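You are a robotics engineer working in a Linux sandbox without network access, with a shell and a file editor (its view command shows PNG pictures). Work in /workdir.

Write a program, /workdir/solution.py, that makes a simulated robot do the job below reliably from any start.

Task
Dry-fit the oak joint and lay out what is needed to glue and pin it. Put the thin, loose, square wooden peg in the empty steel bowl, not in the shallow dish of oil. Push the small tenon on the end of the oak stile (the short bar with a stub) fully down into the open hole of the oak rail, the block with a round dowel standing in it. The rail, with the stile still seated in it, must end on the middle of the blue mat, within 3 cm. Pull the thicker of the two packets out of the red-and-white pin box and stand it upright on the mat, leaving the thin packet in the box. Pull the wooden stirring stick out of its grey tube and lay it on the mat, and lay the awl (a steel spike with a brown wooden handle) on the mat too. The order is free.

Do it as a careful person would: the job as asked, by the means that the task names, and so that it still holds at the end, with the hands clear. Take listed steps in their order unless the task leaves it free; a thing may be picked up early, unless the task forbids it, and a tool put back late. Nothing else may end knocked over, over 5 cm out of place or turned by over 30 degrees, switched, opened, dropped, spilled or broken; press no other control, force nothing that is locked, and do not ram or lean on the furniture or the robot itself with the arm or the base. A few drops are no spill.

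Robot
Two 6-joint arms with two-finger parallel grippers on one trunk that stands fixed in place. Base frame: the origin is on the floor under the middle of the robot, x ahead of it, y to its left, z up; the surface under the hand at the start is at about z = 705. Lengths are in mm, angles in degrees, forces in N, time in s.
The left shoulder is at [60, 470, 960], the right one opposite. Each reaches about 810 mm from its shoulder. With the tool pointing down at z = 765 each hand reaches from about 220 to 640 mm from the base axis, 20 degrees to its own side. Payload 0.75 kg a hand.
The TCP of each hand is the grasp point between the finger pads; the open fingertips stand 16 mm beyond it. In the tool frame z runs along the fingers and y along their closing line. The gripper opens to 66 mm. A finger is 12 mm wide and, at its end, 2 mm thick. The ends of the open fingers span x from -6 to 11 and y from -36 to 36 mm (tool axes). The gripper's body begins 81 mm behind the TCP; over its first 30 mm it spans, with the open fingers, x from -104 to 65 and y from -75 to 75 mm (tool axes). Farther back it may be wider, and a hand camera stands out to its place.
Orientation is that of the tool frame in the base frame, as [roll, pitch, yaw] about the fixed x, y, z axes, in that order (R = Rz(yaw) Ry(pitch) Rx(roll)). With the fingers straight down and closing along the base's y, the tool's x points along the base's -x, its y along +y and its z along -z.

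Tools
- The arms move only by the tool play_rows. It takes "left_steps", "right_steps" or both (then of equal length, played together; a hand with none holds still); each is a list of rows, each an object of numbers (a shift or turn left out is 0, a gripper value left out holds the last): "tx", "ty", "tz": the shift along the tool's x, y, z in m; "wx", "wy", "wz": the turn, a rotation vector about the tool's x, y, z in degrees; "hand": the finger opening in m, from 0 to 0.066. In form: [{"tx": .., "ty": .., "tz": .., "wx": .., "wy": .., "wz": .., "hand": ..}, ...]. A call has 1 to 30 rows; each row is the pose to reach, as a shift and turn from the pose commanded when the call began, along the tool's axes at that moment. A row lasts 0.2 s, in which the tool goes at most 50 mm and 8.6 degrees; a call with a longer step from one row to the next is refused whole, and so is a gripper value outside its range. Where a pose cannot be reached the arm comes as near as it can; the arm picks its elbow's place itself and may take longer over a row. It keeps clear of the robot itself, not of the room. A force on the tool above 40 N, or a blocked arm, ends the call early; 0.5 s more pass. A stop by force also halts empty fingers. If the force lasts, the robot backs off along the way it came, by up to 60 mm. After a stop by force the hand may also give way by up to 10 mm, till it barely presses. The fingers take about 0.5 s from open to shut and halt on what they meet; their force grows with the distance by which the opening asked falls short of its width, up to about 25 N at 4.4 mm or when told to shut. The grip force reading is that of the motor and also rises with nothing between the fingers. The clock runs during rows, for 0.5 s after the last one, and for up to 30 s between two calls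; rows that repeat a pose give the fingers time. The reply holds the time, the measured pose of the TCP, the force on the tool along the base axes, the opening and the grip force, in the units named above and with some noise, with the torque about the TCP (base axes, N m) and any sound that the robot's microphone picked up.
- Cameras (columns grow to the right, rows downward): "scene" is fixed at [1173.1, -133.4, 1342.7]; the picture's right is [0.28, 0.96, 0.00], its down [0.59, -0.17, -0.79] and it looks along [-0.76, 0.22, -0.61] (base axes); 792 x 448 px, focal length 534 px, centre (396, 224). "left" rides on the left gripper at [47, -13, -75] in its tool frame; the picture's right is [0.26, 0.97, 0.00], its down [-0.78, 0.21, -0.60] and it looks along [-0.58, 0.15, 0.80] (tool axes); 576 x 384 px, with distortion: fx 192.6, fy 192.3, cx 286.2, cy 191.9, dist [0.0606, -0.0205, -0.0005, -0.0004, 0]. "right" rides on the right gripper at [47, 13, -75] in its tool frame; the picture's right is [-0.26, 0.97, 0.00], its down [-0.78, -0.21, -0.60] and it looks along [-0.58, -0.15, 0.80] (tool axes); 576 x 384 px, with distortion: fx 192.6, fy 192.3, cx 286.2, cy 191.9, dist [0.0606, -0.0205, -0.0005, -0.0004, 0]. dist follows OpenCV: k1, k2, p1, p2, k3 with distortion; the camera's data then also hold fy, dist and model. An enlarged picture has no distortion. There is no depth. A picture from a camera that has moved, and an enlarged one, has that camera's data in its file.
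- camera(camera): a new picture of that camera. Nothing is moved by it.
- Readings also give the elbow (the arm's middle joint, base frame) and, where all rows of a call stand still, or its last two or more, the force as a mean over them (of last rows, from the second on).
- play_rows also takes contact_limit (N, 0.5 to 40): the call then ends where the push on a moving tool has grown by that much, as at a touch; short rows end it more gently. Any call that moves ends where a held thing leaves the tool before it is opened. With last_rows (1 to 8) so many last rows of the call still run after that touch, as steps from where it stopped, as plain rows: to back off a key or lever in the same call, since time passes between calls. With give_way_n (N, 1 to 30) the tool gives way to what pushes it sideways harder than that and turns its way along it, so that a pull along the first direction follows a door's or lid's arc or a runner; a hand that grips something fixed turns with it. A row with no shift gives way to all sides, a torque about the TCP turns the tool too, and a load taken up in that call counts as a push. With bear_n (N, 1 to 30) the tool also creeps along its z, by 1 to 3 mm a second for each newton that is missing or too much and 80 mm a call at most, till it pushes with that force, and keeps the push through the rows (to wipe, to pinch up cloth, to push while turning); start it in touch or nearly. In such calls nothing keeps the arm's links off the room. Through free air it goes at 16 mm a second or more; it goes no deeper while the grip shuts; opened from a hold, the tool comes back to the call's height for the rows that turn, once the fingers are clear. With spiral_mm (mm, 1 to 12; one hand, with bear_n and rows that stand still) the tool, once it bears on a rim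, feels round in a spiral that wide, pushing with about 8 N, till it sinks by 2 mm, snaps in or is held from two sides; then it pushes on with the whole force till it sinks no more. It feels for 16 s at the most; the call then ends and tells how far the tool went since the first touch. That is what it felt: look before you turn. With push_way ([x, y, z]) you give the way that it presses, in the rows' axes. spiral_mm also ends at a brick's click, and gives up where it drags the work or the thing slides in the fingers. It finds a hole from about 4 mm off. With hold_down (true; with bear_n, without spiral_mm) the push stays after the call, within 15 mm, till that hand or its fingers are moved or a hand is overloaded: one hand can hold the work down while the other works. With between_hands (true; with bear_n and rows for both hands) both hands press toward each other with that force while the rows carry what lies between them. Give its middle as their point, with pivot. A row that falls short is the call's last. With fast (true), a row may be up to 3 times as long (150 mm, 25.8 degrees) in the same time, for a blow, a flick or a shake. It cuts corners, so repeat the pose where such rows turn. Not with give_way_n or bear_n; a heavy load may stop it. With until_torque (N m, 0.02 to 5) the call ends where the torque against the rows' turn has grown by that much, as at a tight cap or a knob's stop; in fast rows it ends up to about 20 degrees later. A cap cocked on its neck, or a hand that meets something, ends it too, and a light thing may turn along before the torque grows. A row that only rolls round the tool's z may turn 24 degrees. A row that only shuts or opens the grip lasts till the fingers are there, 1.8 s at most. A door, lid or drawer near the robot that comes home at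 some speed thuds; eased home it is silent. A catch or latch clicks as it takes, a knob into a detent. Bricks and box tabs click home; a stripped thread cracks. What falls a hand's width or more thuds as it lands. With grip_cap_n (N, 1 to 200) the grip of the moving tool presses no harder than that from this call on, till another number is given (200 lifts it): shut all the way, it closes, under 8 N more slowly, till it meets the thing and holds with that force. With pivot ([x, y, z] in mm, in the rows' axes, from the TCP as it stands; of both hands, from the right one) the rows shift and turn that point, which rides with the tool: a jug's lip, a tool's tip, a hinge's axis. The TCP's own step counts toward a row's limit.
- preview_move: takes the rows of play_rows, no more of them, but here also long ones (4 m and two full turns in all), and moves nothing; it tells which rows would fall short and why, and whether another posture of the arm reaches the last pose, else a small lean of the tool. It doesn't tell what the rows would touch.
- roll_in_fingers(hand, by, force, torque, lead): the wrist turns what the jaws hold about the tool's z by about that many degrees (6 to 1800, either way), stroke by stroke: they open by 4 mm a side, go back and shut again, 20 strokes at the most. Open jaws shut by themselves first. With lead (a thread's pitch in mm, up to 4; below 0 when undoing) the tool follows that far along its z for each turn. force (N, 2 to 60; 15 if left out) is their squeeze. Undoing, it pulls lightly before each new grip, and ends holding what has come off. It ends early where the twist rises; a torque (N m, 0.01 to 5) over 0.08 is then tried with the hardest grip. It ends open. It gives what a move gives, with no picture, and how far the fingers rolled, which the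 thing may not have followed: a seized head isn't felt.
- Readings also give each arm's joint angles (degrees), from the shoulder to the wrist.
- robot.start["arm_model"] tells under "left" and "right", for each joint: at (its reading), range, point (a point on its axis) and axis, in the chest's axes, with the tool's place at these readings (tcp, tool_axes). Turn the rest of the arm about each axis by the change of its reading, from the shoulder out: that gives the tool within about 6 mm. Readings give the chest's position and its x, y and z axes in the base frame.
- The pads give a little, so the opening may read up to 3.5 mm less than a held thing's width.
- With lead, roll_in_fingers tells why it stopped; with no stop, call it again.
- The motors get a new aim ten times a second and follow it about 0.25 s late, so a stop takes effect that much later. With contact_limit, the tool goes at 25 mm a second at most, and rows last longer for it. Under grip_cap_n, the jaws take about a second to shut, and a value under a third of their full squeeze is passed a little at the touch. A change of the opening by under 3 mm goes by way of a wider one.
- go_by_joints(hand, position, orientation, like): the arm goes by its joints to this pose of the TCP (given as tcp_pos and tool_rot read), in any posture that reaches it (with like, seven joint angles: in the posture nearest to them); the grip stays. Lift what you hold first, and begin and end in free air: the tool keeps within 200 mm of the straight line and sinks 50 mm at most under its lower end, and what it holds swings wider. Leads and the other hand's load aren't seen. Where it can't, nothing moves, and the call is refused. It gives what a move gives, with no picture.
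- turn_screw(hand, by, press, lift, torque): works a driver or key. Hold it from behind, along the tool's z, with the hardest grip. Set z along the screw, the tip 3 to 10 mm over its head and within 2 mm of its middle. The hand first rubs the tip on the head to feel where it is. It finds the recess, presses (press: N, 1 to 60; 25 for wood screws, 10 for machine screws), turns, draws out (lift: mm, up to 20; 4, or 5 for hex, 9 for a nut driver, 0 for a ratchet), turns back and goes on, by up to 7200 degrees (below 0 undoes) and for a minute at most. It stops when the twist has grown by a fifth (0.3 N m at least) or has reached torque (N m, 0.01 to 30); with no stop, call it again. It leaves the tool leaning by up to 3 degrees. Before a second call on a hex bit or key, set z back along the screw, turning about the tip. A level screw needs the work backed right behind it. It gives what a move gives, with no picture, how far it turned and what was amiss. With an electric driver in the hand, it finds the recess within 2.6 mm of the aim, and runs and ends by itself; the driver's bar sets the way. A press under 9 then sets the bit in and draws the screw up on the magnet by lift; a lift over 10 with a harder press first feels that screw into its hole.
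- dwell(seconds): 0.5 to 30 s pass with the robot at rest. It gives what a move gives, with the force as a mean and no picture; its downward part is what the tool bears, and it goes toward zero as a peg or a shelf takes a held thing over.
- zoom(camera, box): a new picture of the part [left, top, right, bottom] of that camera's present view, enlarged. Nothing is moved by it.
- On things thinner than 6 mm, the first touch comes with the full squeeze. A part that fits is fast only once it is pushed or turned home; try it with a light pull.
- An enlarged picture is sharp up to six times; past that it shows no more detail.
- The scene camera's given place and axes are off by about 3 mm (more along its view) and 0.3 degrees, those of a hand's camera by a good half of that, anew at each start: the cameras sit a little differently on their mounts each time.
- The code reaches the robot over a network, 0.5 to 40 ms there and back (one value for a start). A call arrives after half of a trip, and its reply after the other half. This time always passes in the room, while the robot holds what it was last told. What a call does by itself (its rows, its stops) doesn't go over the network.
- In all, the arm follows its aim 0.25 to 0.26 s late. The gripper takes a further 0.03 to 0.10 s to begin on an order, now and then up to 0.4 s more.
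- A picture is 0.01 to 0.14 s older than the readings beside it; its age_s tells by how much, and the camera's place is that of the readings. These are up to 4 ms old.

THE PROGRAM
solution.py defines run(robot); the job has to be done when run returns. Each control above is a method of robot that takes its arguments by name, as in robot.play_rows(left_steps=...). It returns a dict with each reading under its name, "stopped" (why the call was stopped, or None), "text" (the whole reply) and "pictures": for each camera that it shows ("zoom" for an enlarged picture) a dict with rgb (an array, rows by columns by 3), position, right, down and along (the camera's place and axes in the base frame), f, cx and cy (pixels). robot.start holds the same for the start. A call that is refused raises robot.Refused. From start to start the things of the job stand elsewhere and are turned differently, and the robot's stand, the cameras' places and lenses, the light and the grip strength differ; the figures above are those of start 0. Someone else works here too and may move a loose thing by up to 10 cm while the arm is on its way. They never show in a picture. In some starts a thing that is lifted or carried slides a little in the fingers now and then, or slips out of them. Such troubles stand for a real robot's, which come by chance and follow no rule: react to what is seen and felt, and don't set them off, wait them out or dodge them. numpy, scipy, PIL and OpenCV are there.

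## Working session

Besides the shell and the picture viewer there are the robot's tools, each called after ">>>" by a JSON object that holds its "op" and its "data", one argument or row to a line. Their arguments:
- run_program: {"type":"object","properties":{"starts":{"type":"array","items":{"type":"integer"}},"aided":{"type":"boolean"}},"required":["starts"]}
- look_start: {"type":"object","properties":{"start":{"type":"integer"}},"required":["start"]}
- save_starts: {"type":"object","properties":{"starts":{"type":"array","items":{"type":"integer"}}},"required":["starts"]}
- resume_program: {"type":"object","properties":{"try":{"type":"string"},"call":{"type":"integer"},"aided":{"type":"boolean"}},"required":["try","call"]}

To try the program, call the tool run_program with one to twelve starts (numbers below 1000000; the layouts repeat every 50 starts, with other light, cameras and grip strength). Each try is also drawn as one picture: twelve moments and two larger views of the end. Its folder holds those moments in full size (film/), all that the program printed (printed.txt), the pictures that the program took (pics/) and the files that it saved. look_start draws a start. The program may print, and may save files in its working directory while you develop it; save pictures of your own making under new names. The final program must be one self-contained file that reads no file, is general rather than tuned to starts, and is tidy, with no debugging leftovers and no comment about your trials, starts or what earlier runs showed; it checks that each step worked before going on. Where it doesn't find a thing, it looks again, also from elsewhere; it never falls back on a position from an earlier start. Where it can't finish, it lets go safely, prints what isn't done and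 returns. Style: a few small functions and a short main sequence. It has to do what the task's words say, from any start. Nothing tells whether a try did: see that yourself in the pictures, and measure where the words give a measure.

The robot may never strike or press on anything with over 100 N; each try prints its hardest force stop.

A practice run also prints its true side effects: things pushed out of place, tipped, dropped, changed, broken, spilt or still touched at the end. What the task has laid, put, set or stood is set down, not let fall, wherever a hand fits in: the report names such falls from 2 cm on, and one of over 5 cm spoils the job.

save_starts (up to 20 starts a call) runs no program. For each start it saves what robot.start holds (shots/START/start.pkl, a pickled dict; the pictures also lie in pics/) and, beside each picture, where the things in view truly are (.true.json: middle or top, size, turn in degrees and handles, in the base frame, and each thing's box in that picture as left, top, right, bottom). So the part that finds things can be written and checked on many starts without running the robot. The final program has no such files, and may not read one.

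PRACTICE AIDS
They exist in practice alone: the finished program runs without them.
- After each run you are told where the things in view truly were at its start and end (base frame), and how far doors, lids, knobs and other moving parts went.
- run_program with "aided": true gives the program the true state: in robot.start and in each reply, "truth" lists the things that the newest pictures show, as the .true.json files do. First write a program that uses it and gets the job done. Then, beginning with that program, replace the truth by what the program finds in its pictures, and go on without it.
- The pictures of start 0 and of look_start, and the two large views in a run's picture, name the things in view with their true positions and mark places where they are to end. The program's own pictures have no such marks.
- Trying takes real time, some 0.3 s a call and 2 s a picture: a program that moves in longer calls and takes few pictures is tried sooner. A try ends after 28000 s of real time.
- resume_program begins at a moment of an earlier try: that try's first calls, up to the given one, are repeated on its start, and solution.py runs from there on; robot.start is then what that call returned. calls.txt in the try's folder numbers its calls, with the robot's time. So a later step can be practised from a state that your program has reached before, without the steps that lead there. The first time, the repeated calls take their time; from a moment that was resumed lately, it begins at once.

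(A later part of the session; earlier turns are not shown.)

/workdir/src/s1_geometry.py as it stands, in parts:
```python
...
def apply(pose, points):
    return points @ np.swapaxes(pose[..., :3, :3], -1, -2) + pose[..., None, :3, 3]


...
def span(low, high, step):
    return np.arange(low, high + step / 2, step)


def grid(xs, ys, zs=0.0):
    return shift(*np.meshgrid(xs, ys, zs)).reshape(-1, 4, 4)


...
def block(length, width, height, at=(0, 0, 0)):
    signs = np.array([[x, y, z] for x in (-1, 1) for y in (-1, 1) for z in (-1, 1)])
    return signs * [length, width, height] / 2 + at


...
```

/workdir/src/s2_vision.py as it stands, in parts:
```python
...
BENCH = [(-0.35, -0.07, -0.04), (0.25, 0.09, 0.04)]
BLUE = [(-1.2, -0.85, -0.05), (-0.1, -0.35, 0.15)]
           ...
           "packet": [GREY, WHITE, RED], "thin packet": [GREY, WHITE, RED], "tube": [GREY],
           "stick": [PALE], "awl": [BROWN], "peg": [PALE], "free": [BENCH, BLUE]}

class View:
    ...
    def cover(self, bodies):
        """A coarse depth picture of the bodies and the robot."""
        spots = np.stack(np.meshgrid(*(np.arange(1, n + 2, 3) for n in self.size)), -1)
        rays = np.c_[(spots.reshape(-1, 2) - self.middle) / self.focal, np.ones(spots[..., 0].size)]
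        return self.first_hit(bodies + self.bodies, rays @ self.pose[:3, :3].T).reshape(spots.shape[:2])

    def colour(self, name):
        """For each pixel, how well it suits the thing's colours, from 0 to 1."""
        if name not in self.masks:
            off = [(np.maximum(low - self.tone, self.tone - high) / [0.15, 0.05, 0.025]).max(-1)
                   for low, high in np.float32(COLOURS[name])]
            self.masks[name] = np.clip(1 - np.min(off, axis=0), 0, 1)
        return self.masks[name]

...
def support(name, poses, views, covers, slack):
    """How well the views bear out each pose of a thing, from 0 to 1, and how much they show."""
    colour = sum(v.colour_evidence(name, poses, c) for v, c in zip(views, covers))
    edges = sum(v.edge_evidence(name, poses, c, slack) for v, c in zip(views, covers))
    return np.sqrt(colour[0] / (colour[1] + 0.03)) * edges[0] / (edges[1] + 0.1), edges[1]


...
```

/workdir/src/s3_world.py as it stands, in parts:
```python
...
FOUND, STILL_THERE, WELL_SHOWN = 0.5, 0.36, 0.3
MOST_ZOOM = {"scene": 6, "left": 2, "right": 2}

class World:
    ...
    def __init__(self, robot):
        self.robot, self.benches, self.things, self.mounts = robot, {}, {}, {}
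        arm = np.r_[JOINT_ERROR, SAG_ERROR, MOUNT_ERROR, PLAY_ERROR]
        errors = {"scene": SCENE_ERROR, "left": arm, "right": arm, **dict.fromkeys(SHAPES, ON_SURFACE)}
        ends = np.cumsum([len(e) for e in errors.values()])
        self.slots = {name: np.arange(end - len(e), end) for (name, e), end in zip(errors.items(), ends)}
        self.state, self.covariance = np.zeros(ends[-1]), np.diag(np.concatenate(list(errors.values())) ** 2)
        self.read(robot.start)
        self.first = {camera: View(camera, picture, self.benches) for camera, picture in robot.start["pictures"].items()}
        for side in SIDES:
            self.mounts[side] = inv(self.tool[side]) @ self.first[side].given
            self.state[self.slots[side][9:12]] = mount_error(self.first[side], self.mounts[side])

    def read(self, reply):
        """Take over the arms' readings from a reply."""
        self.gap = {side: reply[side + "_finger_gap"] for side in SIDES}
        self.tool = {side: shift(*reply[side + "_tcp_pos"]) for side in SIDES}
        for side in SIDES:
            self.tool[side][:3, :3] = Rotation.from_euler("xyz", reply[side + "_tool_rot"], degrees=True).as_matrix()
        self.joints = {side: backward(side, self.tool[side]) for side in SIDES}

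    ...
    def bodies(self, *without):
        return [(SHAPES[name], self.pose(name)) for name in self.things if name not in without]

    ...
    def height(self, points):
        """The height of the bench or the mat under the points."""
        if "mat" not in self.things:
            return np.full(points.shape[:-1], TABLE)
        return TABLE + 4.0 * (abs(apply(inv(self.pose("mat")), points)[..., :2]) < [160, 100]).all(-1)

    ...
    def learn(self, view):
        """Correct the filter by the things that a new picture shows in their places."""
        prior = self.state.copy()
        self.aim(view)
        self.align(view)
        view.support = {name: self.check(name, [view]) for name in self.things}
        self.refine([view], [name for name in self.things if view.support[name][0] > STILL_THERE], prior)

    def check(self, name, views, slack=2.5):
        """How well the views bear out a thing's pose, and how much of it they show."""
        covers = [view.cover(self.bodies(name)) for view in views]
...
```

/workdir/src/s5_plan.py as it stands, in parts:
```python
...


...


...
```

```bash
        return np.minimum(rooms + np.maximum(20 - 5 * ends, 0) * (rooms > 0), 25).min()


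E
cat > s5_plan.py <<'E'
# ---------------------------------------------------------------- choosing grips and places

APPROACH = 55
NEVER = 1e6
# For each thing: (points to grip, turns of the closing line about its x, width there,
# how far the fingertips go past the point, extra cost).
HOLDS = {
    "peg": [([(0, 0, 0), (-10, 0, 0), (10, 0, 0)], span(0, 270, 90), 10, (3, 1), 0)],
    "rail": [([(0, 0, 6), (-10, 0, 6), (10, 0, 6)], [0], 60, (16, 10), 0)],
    "stile": [([(-12, 0, 0), (-25, 0, 0), (-38, 0, 0)], [0, 180], 40, (12, 7), 0),
              ([(-12, 0, 0), (-25, 0, 0), (-38, 0, 0)], [90, 270], 30, (15, 7), 0)],
    "packet": [([(x, 0, z) for x in span(-36, 36, 12) for z in (35, 22)], [0], 44, (12, 7, 3), 0)],
    "stick": [([(x, 0, 0) for x in (0, -30, 30, -55, 55, -75, 75)], [0, 180], 16, (7, 2), 0)],
    "awl": [([(-35, 0, 0), (-45, 0, 0)], span(-45, 45, 15), 36, (15, 9, 3), 0)],
}
BALANCE = {"peg": (0, 0.02), "rail": (0, 0.15), "stile": (-12, 0.03), "packet": (0, 0.08),
           "stick": (0, 0.02), "awl": (-35, 0.03)}


@lru_cache(maxsize=None)
def grips(name):
    """The ways to grip a thing, as arrays: the tool's pose in its axes, its width, and a cost."""
    found, (balance, lever) = [], BALANCE[name]
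    for points, rolls, width, depths, extra in HOLDS[name]:
        for point, roll, yaw, lean, depth in product(points, rolls, (0, 180), span(-60, 60, 10), depths):
            pose = shift(*point) @ turn("x", roll) @ tool_pose((0, 0, 0), yaw, lean) @ shift(-3, 0, depth - 16)
            found.append((pose, width, extra + lever * abs(point[0] - balance) + 4 * (1 - depth / depths[0])))
    return [np.array(column) for column in zip(*found)]


def opening(width):
    return int(min(width + 18, WIDE_OPEN))


def squeeze_cost(room, ample):
    """Nothing for ample room, more as it gets tight, and NEVER for a touch."""
    return np.where(room < 0.5, NEVER, 5 * np.maximum(1 - room / ample, 0) ** 2)


def posture_cost(world, side, poses, gap):
    """How awkward the tool poses are for an arm; NEVER if out of reach or too near the bench or the robot."""
    joints = world.readings_for(side, poses)
    cost = np.where(leeway(joints) < 0.5, NEVER, 8 / (np.maximum(leeway(joints), 0) + 2))
    cost += 6 * (1 + poses[..., 2, 2]) + (joints[..., 3] / 90) ** 2 + (joints[..., 5] / 120) ** 2
    shape, chosen = hand_shape(gap), cost < NEVER
    points = np.vstack([shape.corners, shape.edge[::3]])
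    x, z = (poses[chosen][:, axis] @ np.c_[points, np.ones(len(points))].T for axis in (0, 2))
    beam = np.maximum(x - 170, abs(z - 813) - 20).min(1)
    cost[chosen] += squeeze_cost(beam - 12, 20) + squeeze_cost(z[:, points[:, 2] < 0].min(1) - TABLE - 10, 15)
    cost[chosen] += NEVER * (z.min(1) < world.height(poses[chosen][:, :3, 3]) + 0.5)
    return cost


def crowding(clouds, pose, gap):
    """How tight it is for the hand among the point clouds, at the pose and on its way in."""
    poses = inv(pose @ shift(z=np.array([0, -20, -APPROACH])))
    near = [cloud for cloud in clouds if norm(cloud[::20] - pose[:3, 3], axis=1).min() < 260]
    return sum(squeeze_cost(hand_shape(gap).distance(apply(poses, cloud).reshape(-1, 3)), 10) for cloud in near)


def clouds(world, *without):
    return [apply(pose, shape.points[::2]) for shape, pose in world.bodies("mat", *without)]


def cheapest(costs, extra, count=1, limit=250):
    """The (total, index) pairs with the least sum of a known cost and a slowly computed extra one."""
    best = []
    for index in np.argsort(costs)[:limit]:
        if costs[index] >= (best[-1][0] if len(best) == count else NEVER):
            break
        best = sorted(best + [(costs[index] + extra(index), index)])[:count]
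    return [pair for pair in best if pair[0] < NEVER]


def spaced(world, name, poses):
    """The poses that leave room between a thing and the others, and what they cost."""
    others = cKDTree(np.vstack(clouds(world, name))[:, :2])
    outline = np.vstack([SHAPES[name].corners[::4], SHAPES[name].skin[:40]])
    room = others.query(apply(poses, outline)[..., :2], distance_upper_bound=60)[0].min(1)
    return poses[room > 12], squeeze_cost(room[room > 12], 60)


def mat_margin(world, name, poses):
    """How far inside the mat's edges a thing would lie."""
    corners = apply(inv(world.pose("mat")) @ poses, SHAPES[name].corners)
    return ([160, 100] - abs(corners[..., :2])).min((-1, -2))


def goals(world, name):
    """The poses in which a thing may end, and what they cost."""
    yaws = turn("z", span(0, 345, 15))
    if name == "stile":
        return world.pose("rail") @ SEATS, np.zeros(len(SEATS))
    if name == "peg":
        poses = chain(shift(*world.pose("bowl")[:2, 3], TABLE + 9), yaws, resting(name))
        return poses, np.zeros(len(poses))
    top = shift(*world.pose("mat")[:2, 3], TABLE + 4) @ turn("z", heading(world.pose("mat")))
    if name == "rail":
        poses, costs = spaced(world, name, chain(top, grid((-8, 0, 8), (-8, 0, 8)), yaws, resting(name)))
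        mortises = (poses @ MORTISE)[:, :3, 3]
        return poses, (costs + 0.3 * norm((poses - top)[:, :2, 3], axis=1)
                       + 0.1 * (norm(mortises - shoulder("right"), axis=1) - norm(top[:3, 3] - shoulder("right")) + 40))
    poses = chain(top, grid(span(-140, 140, 14), span(-84, 84, 14)), yaws)
    poses = poses[mat_margin(world, name, poses @ resting(name)[0]) > 8]
    costs = squeeze_cost(mat_margin(world, name, poses), 25)
    poses, crowded = spaced(world, name, poses)
    costs = crowded + squeeze_cost(mat_margin(world, name, poses), 25)
    return chain(poses, resting(name)), np.repeat(costs, len(resting(name)))


def sample(count, most):
    return np.random.default_rng(0).permutation(count)[:most]


def stopovers(world, name):
    """Free places on the bench from which a thing can be taken to its goal, and what that would cost."""
    poses, costs = spaced(world, name, chain(grid(span(290, 530, 30), span(-300, 150, 30), TABLE), turn("z", span(0, 330, 30))))
    off_mat = (world.height(apply(poses, SHAPES[name].corners * 1.1)) == TABLE).all(1)
    chosen = np.flatnonzero(off_mat)[np.argsort(costs[off_mat])[:500]]
    rests, (ends, end_costs), (holds, widths, hold_costs) = resting(name), goals(world, name), grips(name)
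    poses, some = chain(poses[chosen], rests[:1] if name == "awl" else rests), sample(len(ends), 200)
    onward = np.full(len(poses), NEVER)
    for side in SIDES:
        gap, tried = opening(widths.max()), sample(len(holds), 400)
        last = (posture_cost(world, side, ends[some, None] @ holds[tried], gap) + end_costs[some, None]).min(0) + hold_costs[tried]
        best = np.argsort(last)[:min(60, (last < NEVER).sum())]
        if len(best):
            onward = np.minimum(onward, (posture_cost(world, side, poses[:, None] @ holds[tried[best]], gap) + last[best]).min(1))
    onward = np.repeat(onward.reshape(len(chosen), -1), len(rests) if name == "awl" else 1, axis=1)
    costs = (onward + costs[chosen, None]).ravel()
    poses = chain(poses, inv(rests[0]) @ rests) if name == "awl" else poses
    return poses[costs < NEVER], costs[costs < NEVER]


def placing(world, side, name, holds, gaps, hold_costs, ends, end_costs):
    """The cheapest pair of a grip and an end pose, as (cost, index of the grip, end pose); or None."""
    some = sample(len(ends), 150000 // len(holds))
    hands = ends[some, None] @ holds
    costs = posture_cost(world, side, hands, int(max(gaps))) + end_costs[some, None] + hold_costs
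    others = clouds(world, name)
    for cost, index in cheapest(costs.ravel(), lambda k: crowding(others, hands.reshape(-1, 4, 4)[k], gaps[k % len(holds)])):
        return cost, index % len(holds), ends[some[index // len(holds)]]


def picking(world, side, name):
    """The best grips that an arm can take on a thing where it is, as (cost, index) pairs."""
    holds, widths, costs = grips(name)
    hands, everything = world.pose(name) @ holds, clouds(world)
    for width in np.unique(widths):
        reach = [posture_cost(world, side, hands @ step, opening(width)) for step in (np.eye(4), shift(z=-APPROACH))]
        costs = costs + np.where(widths == width, reach[0] + NEVER * (reach[1] >= NEVER), 0)
    return cheapest(costs, lambda k: crowding(everything, hands[k], opening(widths[k])), 100, 400)


def choose_grip(world, name):
    """The arm, the grip and the thing's width there, to take it to its goal or else to a stopover."""
    holds, widths, _ = grips(name)
    picks = {side: picking(world, side, name) for side in SIDES}
    for targets in (goals, stopovers):
        ends, plans = targets(world, name), []
        for side in (side for side in SIDES if picks[side] and len(ends[0])):
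            costs, chosen = (np.array(column) for column in zip(*picks[side]))
            plan = placing(world, side, name, holds[chosen], [opening(w) for w in widths[chosen]], costs, *ends)
            plans += [(plan[0], side, chosen[plan[1]])] if plan else []
        if plans:
            _, side, index = min(plans)
            return side, holds[index], widths[index]
    raise Setback(f"no arm can take the {name}")


def choose_place(world, side, name, gap):
    """Where to set down the held thing, and whether that is its goal."""
    hold = inv(world.pose(name)) @ world.pose(side)
    for targets in (goals, stopovers):
        ends = targets(world, name)
        plan = len(ends[0]) and placing(world, side, name, hold[None], [gap], 0, *ends)
        if plan:
            return plan[2], targets is goals
    raise Setback(f"there is no place to set down the {name}")


E
cat > s6_task.py <<'E'
# ---------------------------------------------------------------- the work

ORDER = ("peg", "rail", "packet", "stick", "awl", "stile")
DESTINATION = {"peg": "bowl", "stile": "rail"}
LIFT = {"packet": 100, "stick": 135}
BENCH_PARTS = [block(330, 380, 130, (x, y, TABLE + 55)) for x in (370, 640) for y in (-170, 190)]
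LOOKOUTS = [("right", (340, -170, 1010)), ("left", (380, 170, 1030)), ("left", (540, 290, 1000)),
            ("right", (480, -220, 960)), ("right", (300, -60, 930)), ("left", (440, 120, 960))]
ATTEMPTS = 6


class Worker:
    """Looks for the things and moves them with both arms."""

    def __init__(self, robot):
        self.world = World(robot)
        self.arms = {side: Arm(self.world, side) for side in SIDES}
        for arm in self.arms.values():
            arm.reset_aim()

    def arm(self, side):
        """One arm to work with, after the other has got out of its way."""
        self.arms[SIDES[side == "left"]].park()
        return self.arms[side]

    def park(self):
        for arm in self.arms.values():
            arm.park()

    def search(self, names, lookouts=0):
        """Look over the bench, from ever more places, until the things are known."""
        world, views = self.world, []
        for stage in range(len(LOOKOUTS) + 1):
            if stage > lookouts and all(name in world.things for name in names):
                return
            if stage == 0:
                self.park()
                views += [world.look("scene", part) for part in BENCH_PARTS]
            else:
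                side, point = LOOKOUTS[stage - 1]
                self.arm(side).travel(tool_pose(point), WIDE_OPEN)
                views += [world.look(side), world.look(side, block(200, 300, 1, (point[0] + 60, point[1], TABLE)))]
            for name in SHAPES:
                if name in names and name not in world.things:
                    world.find(name, views)

    def need(self, *names):
        missing = [name for name in names if name not in self.world.things]
        if missing:
            self.search(missing)
        if not all(name in self.world.things for name in names):
            raise Setback("not found: " + ", ".join(name for name in names if name not in self.world.things))

    def watch(self, side, names, cameras):
        """Look closely at things; raise a setback if one has gone from its place."""
        world = self.world
        views = [world.look(camera, world.surroundings(*names)) for camera in cameras]
        for name in names:
            if not world.track(name, views) and world.holder(name) is None:
                del world.things[name]
                raise Setback(f"the {name} isn't where it was")

    def pick_up(self, name):
        world = self.world
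        side, hold, width = choose_grip(world, name)
        arm, planned = self.arm(side), world.pose(name)
        arm.travel(planned @ hold @ shift(z=-APPROACH), WIDE_OPEN)
        world.look(side)
        self.watch(side, [name], [side])
        if norm(between(planned @ hold, world.pose(name) @ hold)) > 25:
            raise Setback(f"the {name} has moved")
        above = shift(z=-np.ptp(apply(inv(hold), SHAPES[name].corners)[:, 2]).clip(15, 35))
        arm.slide(world.pose(name) @ hold @ above)
        arm.settle(world.pose(name) @ hold @ above, 1.5)
        self.watch(side, [name], [side])
        arm.fingers(opening(width))
        arm.settle(world.pose(name) @ hold @ above)
        arm.slide(world.pose(name) @ hold, 5)
        miss = arm.settle(world.pose(name) @ hold, 1.2)
        gap = arm.fingers(0)
        if not width - 7 < gap < width + 4:
            arm.fingers(opening(width))
            arm.slide(arm.pose @ shift(z=-APPROACH))
            raise Setback(f"the fingers missed the {name}")
        grip = inv(arm.pose) @ world.pose(name) @ hold
        world.put(name, arm.pose @ twist(between(np.eye(4), grip) * [1, 0, 1, 0, 1, 0]) @ inv(hold), IN_FINGERS, side)
        way = world.pose(name)[:3, 0] * np.sign(world.pose(name)[2, 0])
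        way = way if way[2] > 0.9 else np.array([0, 0, 1])
        arm.slide(shift(*way * LIFT.get(name, 50)) @ arm.pose)
        self.check_hold(arm, name, width)
        return arm, width

    def check_hold(self, arm, name, width):
        """Make sure that the thing is still in the fingers, and see how it sits there."""
        if self.world.gap[arm.side] < width - 7:
            del self.world.things[name]
            raise Setback(f"the {name} has slipped out of the fingers")
        self.watch(arm.side, [name], [arm.side, "scene"])

    def hand_for(self, arm, name, pose):
        """The pose of the hand that puts the held thing at the pose."""
        return pose @ inv(self.world.pose(name)) @ arm.pose

    def set_down(self, arm, name, width):
        world = self.world
        pose, final = choose_place(world, arm.side, name, opening(width))
        base = DESTINATION.get(name, "mat")
        offset = inv(world.pose(base)) @ pose
        arm.travel(self.hand_for(arm, name, shift(z=APPROACH) @ pose))
        self.check_hold(arm, name, width)
        if final:
            self.watch(arm.side, [base], [arm.side])
            pose = world.pose(base) @ offset if name == "stile" else shift(*(world.pose(base) @ offset - pose)[:2, 3]) @ pose
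        if final and name == "stile":
            self.insert(arm, offset)
        else:
            arm.slide(self.hand_for(arm, name, shift(z=12) @ pose))
            arm.settle(self.hand_for(arm, name, shift(z=12) @ pose), 1.5)
            arm.slide(self.hand_for(arm, name, shift(z=-1) @ pose), 4)
        arm.fingers(opening(width))
        world.put(name, world.pose("rail") @ offset if final and name == "stile" else pose, LEANING)
        arm.slide(arm.pose @ shift(z=-APPROACH))
        arm.fingers(WIDE_OPEN)
        self.watch(arm.side, [name], [arm.side])

    def insert(self, arm, seat):
        world = self.world

        def hand(height):
            return self.hand_for(arm, "stile", shift(z=height) @ world.pose("rail") @ seat)

        arm.slide(hand(TENON_LENGTH + 8))
        for _ in range(4):
            arm.settle(hand(TENON_LENGTH + 8))
            self.watch(arm.side, ["stile", "rail"], [arm.side, "scene"])
            if norm(between(arm.pose, hand(TENON_LENGTH + 8))) < 1:
                break
        arm.slide(hand(TENON_LENGTH - 8), 3)
        arm.slide(hand(-6), 4)

    def done(self, name):
        world = self.world
        base = DESTINATION.get(name, "mat")
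        if name not in world.things or base not in world.things or world.holder(name):
            return False
        pose = inv(world.pose(base)) @ world.pose(name)
        if name == "peg":
            return norm(pose[:2, 3]) < 35 and pose[2, 3] < 10
        if name == "stile":
            return pose[2, 0] < -0.98 and norm(pose[:2, 3] - MORTISE[:2, 3]) < 5 and pose[2, 3] < SEATS[0, 2, 3] + 2
        if name == "rail":
            return norm(pose[:2, 3]) < 22
        return mat_margin(world, name, world.pose(name)) > 0

    def move(self, name):
        self.need(name, DESTINATION.get(name, "mat"))
        arm, width = self.pick_up(name)
        self.set_down(arm, name, width)


def run(robot):
    worker = Worker(robot)
    worker.search(SHAPES, lookouts=2)
    for name in ORDER:
        for _ in range(ATTEMPTS):
            if worker.done(name):
                break
            try:
                worker.move(name)
            except Setback as reason:
                print(reason)
                if any(worker.world.held(side) for side in SIDES):
                    return
    worker.park()
    print("not done:", [name for name in ORDER if not worker.done(name)])
E
cd ../dev; cat > hooks.py <<'E'


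# ================= dev hooks
import time as _time, pickle as _pickle, traceback as _tb
np.set_printoptions(precision=1,suppress=True,linewidth=200)
#COMMON
class _Rec:
    def __init__(s,r): s.r=r; s.start=r.start; s.Refused=r.Refused; s.n=0; s.log=[]; s.truth={}; s.t=0; s.last=r.start; s.fresh={}
    def __getattr__(s,k):
        def f(**kw):
            r=getattr(s.r,k)(**kw); s.n+=1
            if 'left_tcp_pos' in r: s.t=r.get('time',s.t); s.last=r
            s.fresh=truth_poses(r['truth']) if r.get('truth') else {}
            s.truth.update(s.fresh)
            s.log.append((s.n,k,kw if k!='play_rows' else {a:(b[-1] if isinstance(b,list) else b) for a,b in kw.items()},{a:b for a,b in r.items() if a not in('pictures',)}))
            return r
        return f
def _wrap(cls,name,after):
    old=getattr(cls,name) if cls else globals()[name]
    def new(*a,**k):
        t=_time.process_time(); r=old(*a,**k); after(r,_time.process_time()-t,*a,**k); return r
    setattr(cls,name,new) if cls else globals().__setitem__(name,new)
def _p(*a): print(f'[{_R.n} {_R.t:.0f}s]',*a)
def _err(w,n):
    T=_R.fresh.get(n)
    if T is None or n not in w.things: return ''
    return str((w.pose(n)-T)[:3,3])
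def _look(v,t,w,cam,pts=None):
    _p('look',cam,f'f{v.focal[0]:.0f} {t:.1f}s',' '.join(f'{n[:5]}:{a:.2f}/{b:.2f}{_err(w,n)}' for n,(a,b) in v.support.items() if b>.15))
    cv2.imwrite(f'o{_R.n:03d}_{cam}.jpg',draw(v,w,False)[...,::-1],[1,88])
_wrap(World,'look',_look)
_wrap(None,'best_pose',lambda r,t,n,*a:_p('  best',n,f'{r[0]:.2f}',r[1][:3,3],f'{heading(r[1]):.0f} {t:.1f}s',(r[1]-_R.truth[n])[:3,3] if n in _R.truth else ''))
_wrap(World,'track',lambda r,t,w,n,vs:_p('  track',n,r,'%.2f/%.2f'%w.check(n,vs),w.pose(n)[:3,3],_err(w,n),'inhand '+str(between(np.eye(4),inv(w.pose(n))@w.pose(w.holder(n)))) if w.holder(n) else '',f'{t:.1f}s'))
def _lean(T): return f'{T[:3,3]} lean {np.degrees(np.arccos(-T[2,2])):.0f} toward {np.degrees(np.arctan2(T[1,2],T[0,2])):.0f} x {heading(T):.0f}'
_wrap(None,'choose_grip',lambda r,t,w,n:_p('GRIP',n,r[0],_lean(w.pose(n)@r[1]),'q',w.readings_for(r[0],w.pose(n)@r[1]),'site',r[1][:3,3],f'{t:.1f}s'))
_wrap(None,'choose_place',lambda r,t,w,s,n,g:_p('PLACE',n,r[1],r[0][:3,3],f'{heading(r[0]):.0f}','hand',_lean(r[0]@inv(w.pose(n))@w.pose(s)),f'{t:.1f}s'))
def _mv(tag):
    def f(r,t,a,pose,*x,**k): _p('   ',tag,a.side,'miss',(a.pose-pose)[:3,3],between(a.pose,pose)[3:],'at',a.pose[:3,3],'lead',a.aim-a.joints,'F',_R.last[a.side+'_contact_force'],f'{t:.1f}s' if t>.5 else '')
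    return f
for _n in('travel','slide','settle'): _wrap(Arm,_n,_mv(_n))
_wrap(Arm,'fingers',lambda r,t,a,g:_p('    fingers',g,'->',r))
_run=run
def run(robot):
    global _R
    _R=_Rec(robot); t=_time.process_time()
    try: _run(_R)
    except Exception: print(_tb.format_exc())
    _pickle.dump(_R.log,open('log.pkl','wb'))
    print('calls',_R.n,'sim',_R.t,'cpu',round(_time.process_time()-t))
E
cat > mk.py <<'E'
import glob,sys
src=''.join(open(f).read() for f in sorted(glob.glob('/workdir/src/s[0-9]_*.py')))
if 'final' not in sys.argv:
    src+=open('/workdir/dev/hooks.py').read().replace('#COMMON',open('/workdir/dev/common.py').read())
    for a in sys.argv[1:]: src+='\n'+(open(a).read() if a.endswith('.py') else a)+'\n'
open('/workdir/solution.py','w').write(src)
compile(src,'s','exec'); print(src.count('\n'),'lines')
E
cat > t_plan.py <<'E'
from tools import *
import sys
def lean(T): return f'lean {np.degrees(np.arccos(-T[2,2])):.0f}>{np.degrees(np.arctan2(T[1,2],T[0,2])):.0f}'
def setup(s):
    w=World(Fake(s)); T=start_truth(s)
    for n in T: w.put(n,T[n])
    for side in SIDES: w.joints[side]=backward(side,Arm(w,side).home)
    return w
if __name__=='__main__':
  for s in map(int,sys.argv[1:]):
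    w=setup(s); t=time.time(); out=f'{s}:'
    for n in ORDER:
        if n not in w.things or DESTINATION.get(n,'mat') not in w.things: out+=f' {n} unseen'; continue
        out+=f'\n   {n}'
        for k in range(3):
            try:
                side,hold,width=choose_grip(w,n); H=w.pose(n)@hold
                w.joints[side]=w.readings_for(side,H); w.put(n,w.pose(n),IN_FINGERS,side)
                pose,final=choose_place(w,side,n,opening(width))
                out+=f' | {side[0]} {lean(H)} {hold[:3,3].round()} -> {pose[:2,3].round()} y{heading(pose):.0f} {lean(pose@hold)}'
                w.put(n,pose@(inv(turn("x",np.degrees(np.arctan2(pose[2,1],pose[2,2])))) if n=='awl' else np.eye(4))); w.joints[side]=backward(side,Arm(w,side).home)
                if final: break
            except Setback as e: out+=f' **{e}**'; break
    print(out,f'{time.time()-t:.0f}s',flush=True)
E
python3 t_plan.py 0 1 2
```

```text
0:
   peg | r lean 20>-176 [-3.  0. 11.] -> [355.  65.] y-165 lean 20>15
   rail | r lean 10>90 [3. 0. 7.] -> [ 580. -160.] y30 lean 10>30
   packet | l lean 30>0 [-35.   0.  40.] -> [538. -62.] y-60 lean 30>-60
   stick | l lean 81>0 [-52.  -0. -14.] -> [320. -60.] y-30 lean 0>-93 | r lean 0>-93 [  3.  -0. -14.] -> [ 580. -244.] y30 lean 0>-33
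   awl | l lean 32>-6 [-34.  -7.  12.] -> [290. -90.] y-90 lean 11>-90 | r lean 9>90 [-38.   0.   2.] -> [ 594. -286.] y-165 lean 9>15
   stile | r lean 10>180 [-8.  0.  3.] -> [ 380. -120.] y120 lean 10>-60 | r lean 40>120 [-25.   0.   5.] -> [ 545. -180.] y-60 lean 50>120 6s
1:
   peg | r lean 20>4 [-2.  0. 15.] -> [312. 121.] y60 lean 20>60
   rail | r lean 10>90 [3. 0. 7.] -> [ 580. -160.] y30 lean 10>30
   packet | l lean 30>0 [-35.   0.  40.] -> [538. -62.] y-60 lean 30>-60
   stick | l lean 81>0 [-52.  -0. -14.] -> [320. -30.] y-30 lean 0>-93 | r lean 0>-93 [  3.  -0. -14.] -> [ 580. -244.] y30 lean 0>-33
   awl | l lean 19>-4 [-43.  -2.   7.] -> [290. -60.] y-90 lean 12>-90 | r lean 9>90 [-38.   0.   2.] -> [ 594. -286.] y-165 lean 9>15
   stile | r lean 10>180 [-8.  0.  3.] -> [350. -90.] y120 lean 10>-60 | r lean 40>120 [-38.   0.   5.] -> [ 545. -180.] y-60 lean 50>120 6s
2:
   peg | l lean 0>4 [ 3.  0. 13.] -> [458.  92.] y-45 lean 0>-45
   rail | r lean 20>90 [3. 0. 7.] -> [ 630. -160.] y30 lean 20>30
   packet | l lean 40>0 [-36.   0.  40.] -> [588. -62.] y-45 lean 40>-45
   stick | l lean 81>0 [-27.  -0. -14.] -> [290.  30.] y-90 lean 0>-153 | r lean 0>153 [ 72.  -0. -14.] -> [ 630. -244.] y-150 lean 0>93
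   awl | l lean 38>-20 [-33.  -0.   7.] -> [350. -90.] y120 lean 39>-60 | r lean 28>-60 [-37.   0.   2.] -> [ 644. -286.] y-165 lean 28>15
   stile **no arm can take the stile** 5s
```

```bash
cd /workdir/src; python3 - <<'E'
s=open('s3_world.py').read()
s=s.replace('''        self.read(robot.start)
''','''        self.bare = np.zeros(len(BENCH_POINTS), bool)
        self.read(robot.start)
''')
s=s.replace('''MOST_ZOOM =''','''BENCH_POINTS = grid(span(200, 700, 8), span(-420, 300, 8), TABLE)[:, :3, 3]
MOST_ZOOM =''')
s=s.replace('''if view.support[name][0] > STILL_THERE], prior)
''','''if view.support[name][0] > STILL_THERE], prior)
        pixels, seen = view.pixels(BENCH_POINTS, view.cover(self.bodies()))
        self.bare |= seen & (view.colour("bench")[pixels] > 0.7)
''')
open('s3_world.py','w').write(s)
s=open('s2_vision.py').read()
s=s.replace('"free": [BENCH, BLUE]','"bench": [BENCH]')
open('s2_vision.py','w').write(s)
s=open('s5_plan.py').read()
s=s.replace('''    off_mat = (world.height(apply(poses, SHAPES[name].corners * 1.1)) == TABLE).all(1)
    chosen = np.flatnonzero(off_mat)[np.argsort(costs[off_mat])[:500]]
''','''    footprint = apply(poses, block(*np.ptp(SHAPES[name].corners, axis=0) + 50))[..., :2]
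    bare = cKDTree(BENCH_POINTS[world.bare, :2]).query(footprint)[0].max(1) < 14
    chosen = np.flatnonzero(bare)[np.argsort(costs[bare])[:500]]
''')
s=s.replace("    costs = squeeze_cost(mat_margin(world, name, poses), 25)\n    poses, crowded","    poses, crowded")
open('s5_plan.py','w').write(s)
E
cd ../dev; sed -i "s/    for side in SIDES: w.joints/    P=BENCH_POINTS; w.bare=(P[:,0]>T['mat'][0,3]-322)\&(w.height(P)==TABLE)\n    for side in SIDES: w.joints/" t_plan.py; python3 mk.py
```

```text
1285 lines
```

>>> {"op": "run_program", "data": {
  "starts": [0],
  "aided": true
}}

```text
start 0: the program ran to its end; ended at 198 s after 127 calls; force stops 1, the hardest at 40 N; side effects: strip box was pushed out of place; picture: runs/006_start0/film.png
truly, at the start (base frame, mm): square oak peg middle [278.0, -131.0, 750.0], turned -86.0 degrees; steel parts dish middle [355.0, 65.0, 728.0], turned 18.0 degrees; tenoned oak stile middle [322.0, -230.0, 720.0], turned -90.0 degrees; rail mortise top [289.0, -142.0, 717.0], turned -90.0 degrees; dowelled oak rail middle [289.0, -102.0, 725.0], turned -90.0 degrees; top side of the mat top [580.0, -160.0, 709.0], turned -90.0 degrees; thick pin packet middle [578.0, 114.0, 752.0], turned -90.0 degrees; stirring stick middle [435.0, 240.0, 808.0], turned -90.0 degrees; marking awl middle [711.0, 263.0, 725.0], turned -164.0 degrees; stick holder middle [420.0, 240.0, 760.0], turned -90.0 degrees; tight dowel middle [289.0, -62.0, 761.0], slid to 0.0 (shut 0.0, open 20.0); thin pin packet middle [610.0, 75.0, 763.0], turned -90.0 degrees; panel pin box middle [590.0, 100.0, 742.0], turned -90.0 degrees; non-slip mat middle [580.0, -160.0, 707.0], turned -90.0 degrees
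truly, at the end (base frame, mm): square oak peg middle [347.0, 58.0, 717.0], turned -167.0 degrees; steel parts dish middle [345.0, 57.0, 728.0], turned 15.0 degrees; tenoned oak stile middle [322.0, -230.0, 720.0], turned -90.0 degrees; rail mortise top [545.0, -179.0, 721.0], turned -150.0 degrees; dowelled oak rail middle [579.0, -159.0, 729.0], turned -150.0 degrees; thick pin packet middle [528.0, 147.0, 752.0], turned -89.0 degrees; stirring stick middle [435.0, 240.0, 808.0], turned -90.0 degrees; marking awl middle [711.0, 263.0, 725.0], turned -164.0 degrees; thin pin packet middle [554.0, 115.0, 763.0], turned -89.0 degrees; panel pin box middle [538.0, 134.0, 742.0], turned -91.0 degrees; stick holder middle [420.0, 240.0, 760.0], turned -90.0 degrees; tight dowel middle [614.0, -139.0, 765.0], slid to 0.0 (shut 0.0, open 20.0); non-slip mat middle [580.0, -160.0, 707.0], turned -90.0 degrees; sander switch middle [850.0, 105.0, 786.0], turned to -12.0 degrees (shut -12.0, open 12.0); orbital sander middle [850.0, 5.0, 771.0], turned -90.0 degrees; walnut sample block middle [840.0, 235.0, 717.0], turned -91.0 degrees
truly, parts that move: tight dowel slides from 0 (shut) to 20 (open) mm: 0 at the start, 0 to 0 on the way, 0 at the end; abrasives drawer slides from 0 (shut) to 380 (open) mm: 0 at the start, 0 to 0 on the way, 0 at the end; sander switch turns from -12 (shut) to 12 (open) degrees: -12 at the start, -12 to -12 on the way, -12 at the end
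.2] box:0.57/0.57[-0.  -1.6  0.5] packe:0.75/0.64[-0.2 -1.4  0. ] thin :0.56/0.63[-0.4 -1.1 -0. ] awl:0.15/0.32[-137.2 -200.2   -0.3]
[108 170s] look left f377 1.0s mat:0.83/0.19[ 1.2 -1.3  0.8] box:0.63/0.57[ 0.3 -1.7  0.4] packe:0.81/0.64[-0.  -1.3  0.1] thin :0.72/0.59[-0.3 -1.3  0.1] awl:0.24/0.30[-137.2 -200.2   -0.3]
[108 170s]   track packet True 0.83/0.64 [578.  112.7 752.1] [-0.  -1.3  0.1]  0.2s
[109 174s]     slide left miss [-2.2  1.7 -4.4] [ 0.2 -0.4 -0.1] at [522.8 114.3 817.9] lead [-0.2 -0.1 -1.1 -0.3 -0.1  0.1] F [-13.3, 10.5, 3.3] 
[110 174s]     settle left miss [ 1.   0.2 -0. ] [ 0.3 -0.  -0.1] at [526.  112.8 822.3] lead [-0.2 -1.5 -0.6 -0.2 -0.2 -0.2] F [-7.3, 7.1, -1.6] 
[111 174s] look left f342 1.0s mat:0.85/0.19[ 1.3 -1.2  0.8] box:0.74/0.47[ 0.1 -1.8  0.4] packe:0.87/0.64[-0.  -1.2  0.1] thin :0.63/0.59[-0.2 -1.3  0.1] awl:0.23/0.27[-137.2 -200.2   -0.3]
[111 174s]   track packet True 0.85/0.64 [578.  112.8 752.1] [-0.  -1.2  0.1]  0.2s
[112 177s]     fingers 62 -> 61.9
[116 180s]     settle left miss [0.2 0.2 0.1] [ 0.3 -0.1  0.2] at [525.2 112.9 822.4] lead [ 0.1 -2.5 -0.6 -0.4 -0.   0.2] F [-1.2, 2.2, -5.2] 
[117 182s]     slide left miss [-0.4  1.6 -4.3] [ 0.4 -0.2 -0.6] at [542.1 114.3 787.8] lead [-0.1 -0.4 -0.6 -0.1 -0.3  0.1] F [-14.7, 11.3, 5.4] 
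[122 186s]     settle left miss [0.4 0.9 0.1] [ 0.2 -0.3  0.4] at [542.9 113.6 792.2] lead [ 0.3 -3.2 -0.3 -0.9 -0.1  0.7] F [1.7, 0.5, -9.1] 
[123 191s]     fingers 0 -> 46.4
[124 194s]     slide left miss [ -5.7   1.9 -14.3] [ 1.  -1.4 -0.3] at [537.  114.6 879.3] lead [-0.1 -3.8 -1.5  0.1  0.2 -0.6] F [2.4, -2.1, -14.6] 
[125 194s] look left f302 0.9s mat:0.21/0.21[ 1.3 -1.2  0.8] box:0.19/0.38[  7.1  -1.8 -82.6] packe:0.57/1.00[ 1.  -0.1  0.6] thin :0.21/0.51[  4.8  -0.3 -80.9] awl:0.05/0.32[-137.2 -200.2   -0.3]
[126 194s] look scene f2046 1.2s bowl:0.27/1.00[10.5  7.5 -0.1] box:0.16/0.38[  7.   -1.8 -83.6] packe:0.53/0.94[ 0.2 -0.8  0.2] thin :0.17/0.49[  4.8  -0.3 -80.9] tube:0.86/0.78[-0.5 -1.4  0.1] peg:0.54/0.84[-0.4 -1.8  0.1]
[126 194s]   track packet True 0.60/1.93 [571.2 114.2 838.2] [ 0.2 -0.8  0.2] inhand [-35.8   0.7  40.8  -0.2 150.2   0. ] 0.4s
[126 194s] PLACE packet True [539.9 -63.  752. ] -60 hand [522.7 -31.6 792.8] lean 30 toward -60 x 120 0.1s
the left arm was stopped: stopped in row 4 (left hand): the force on the tool passed its limit at 40 N (the readings are from after the stop); the commanded pose is now the measured one
calls 127 sim 198.1 cpu 60
```

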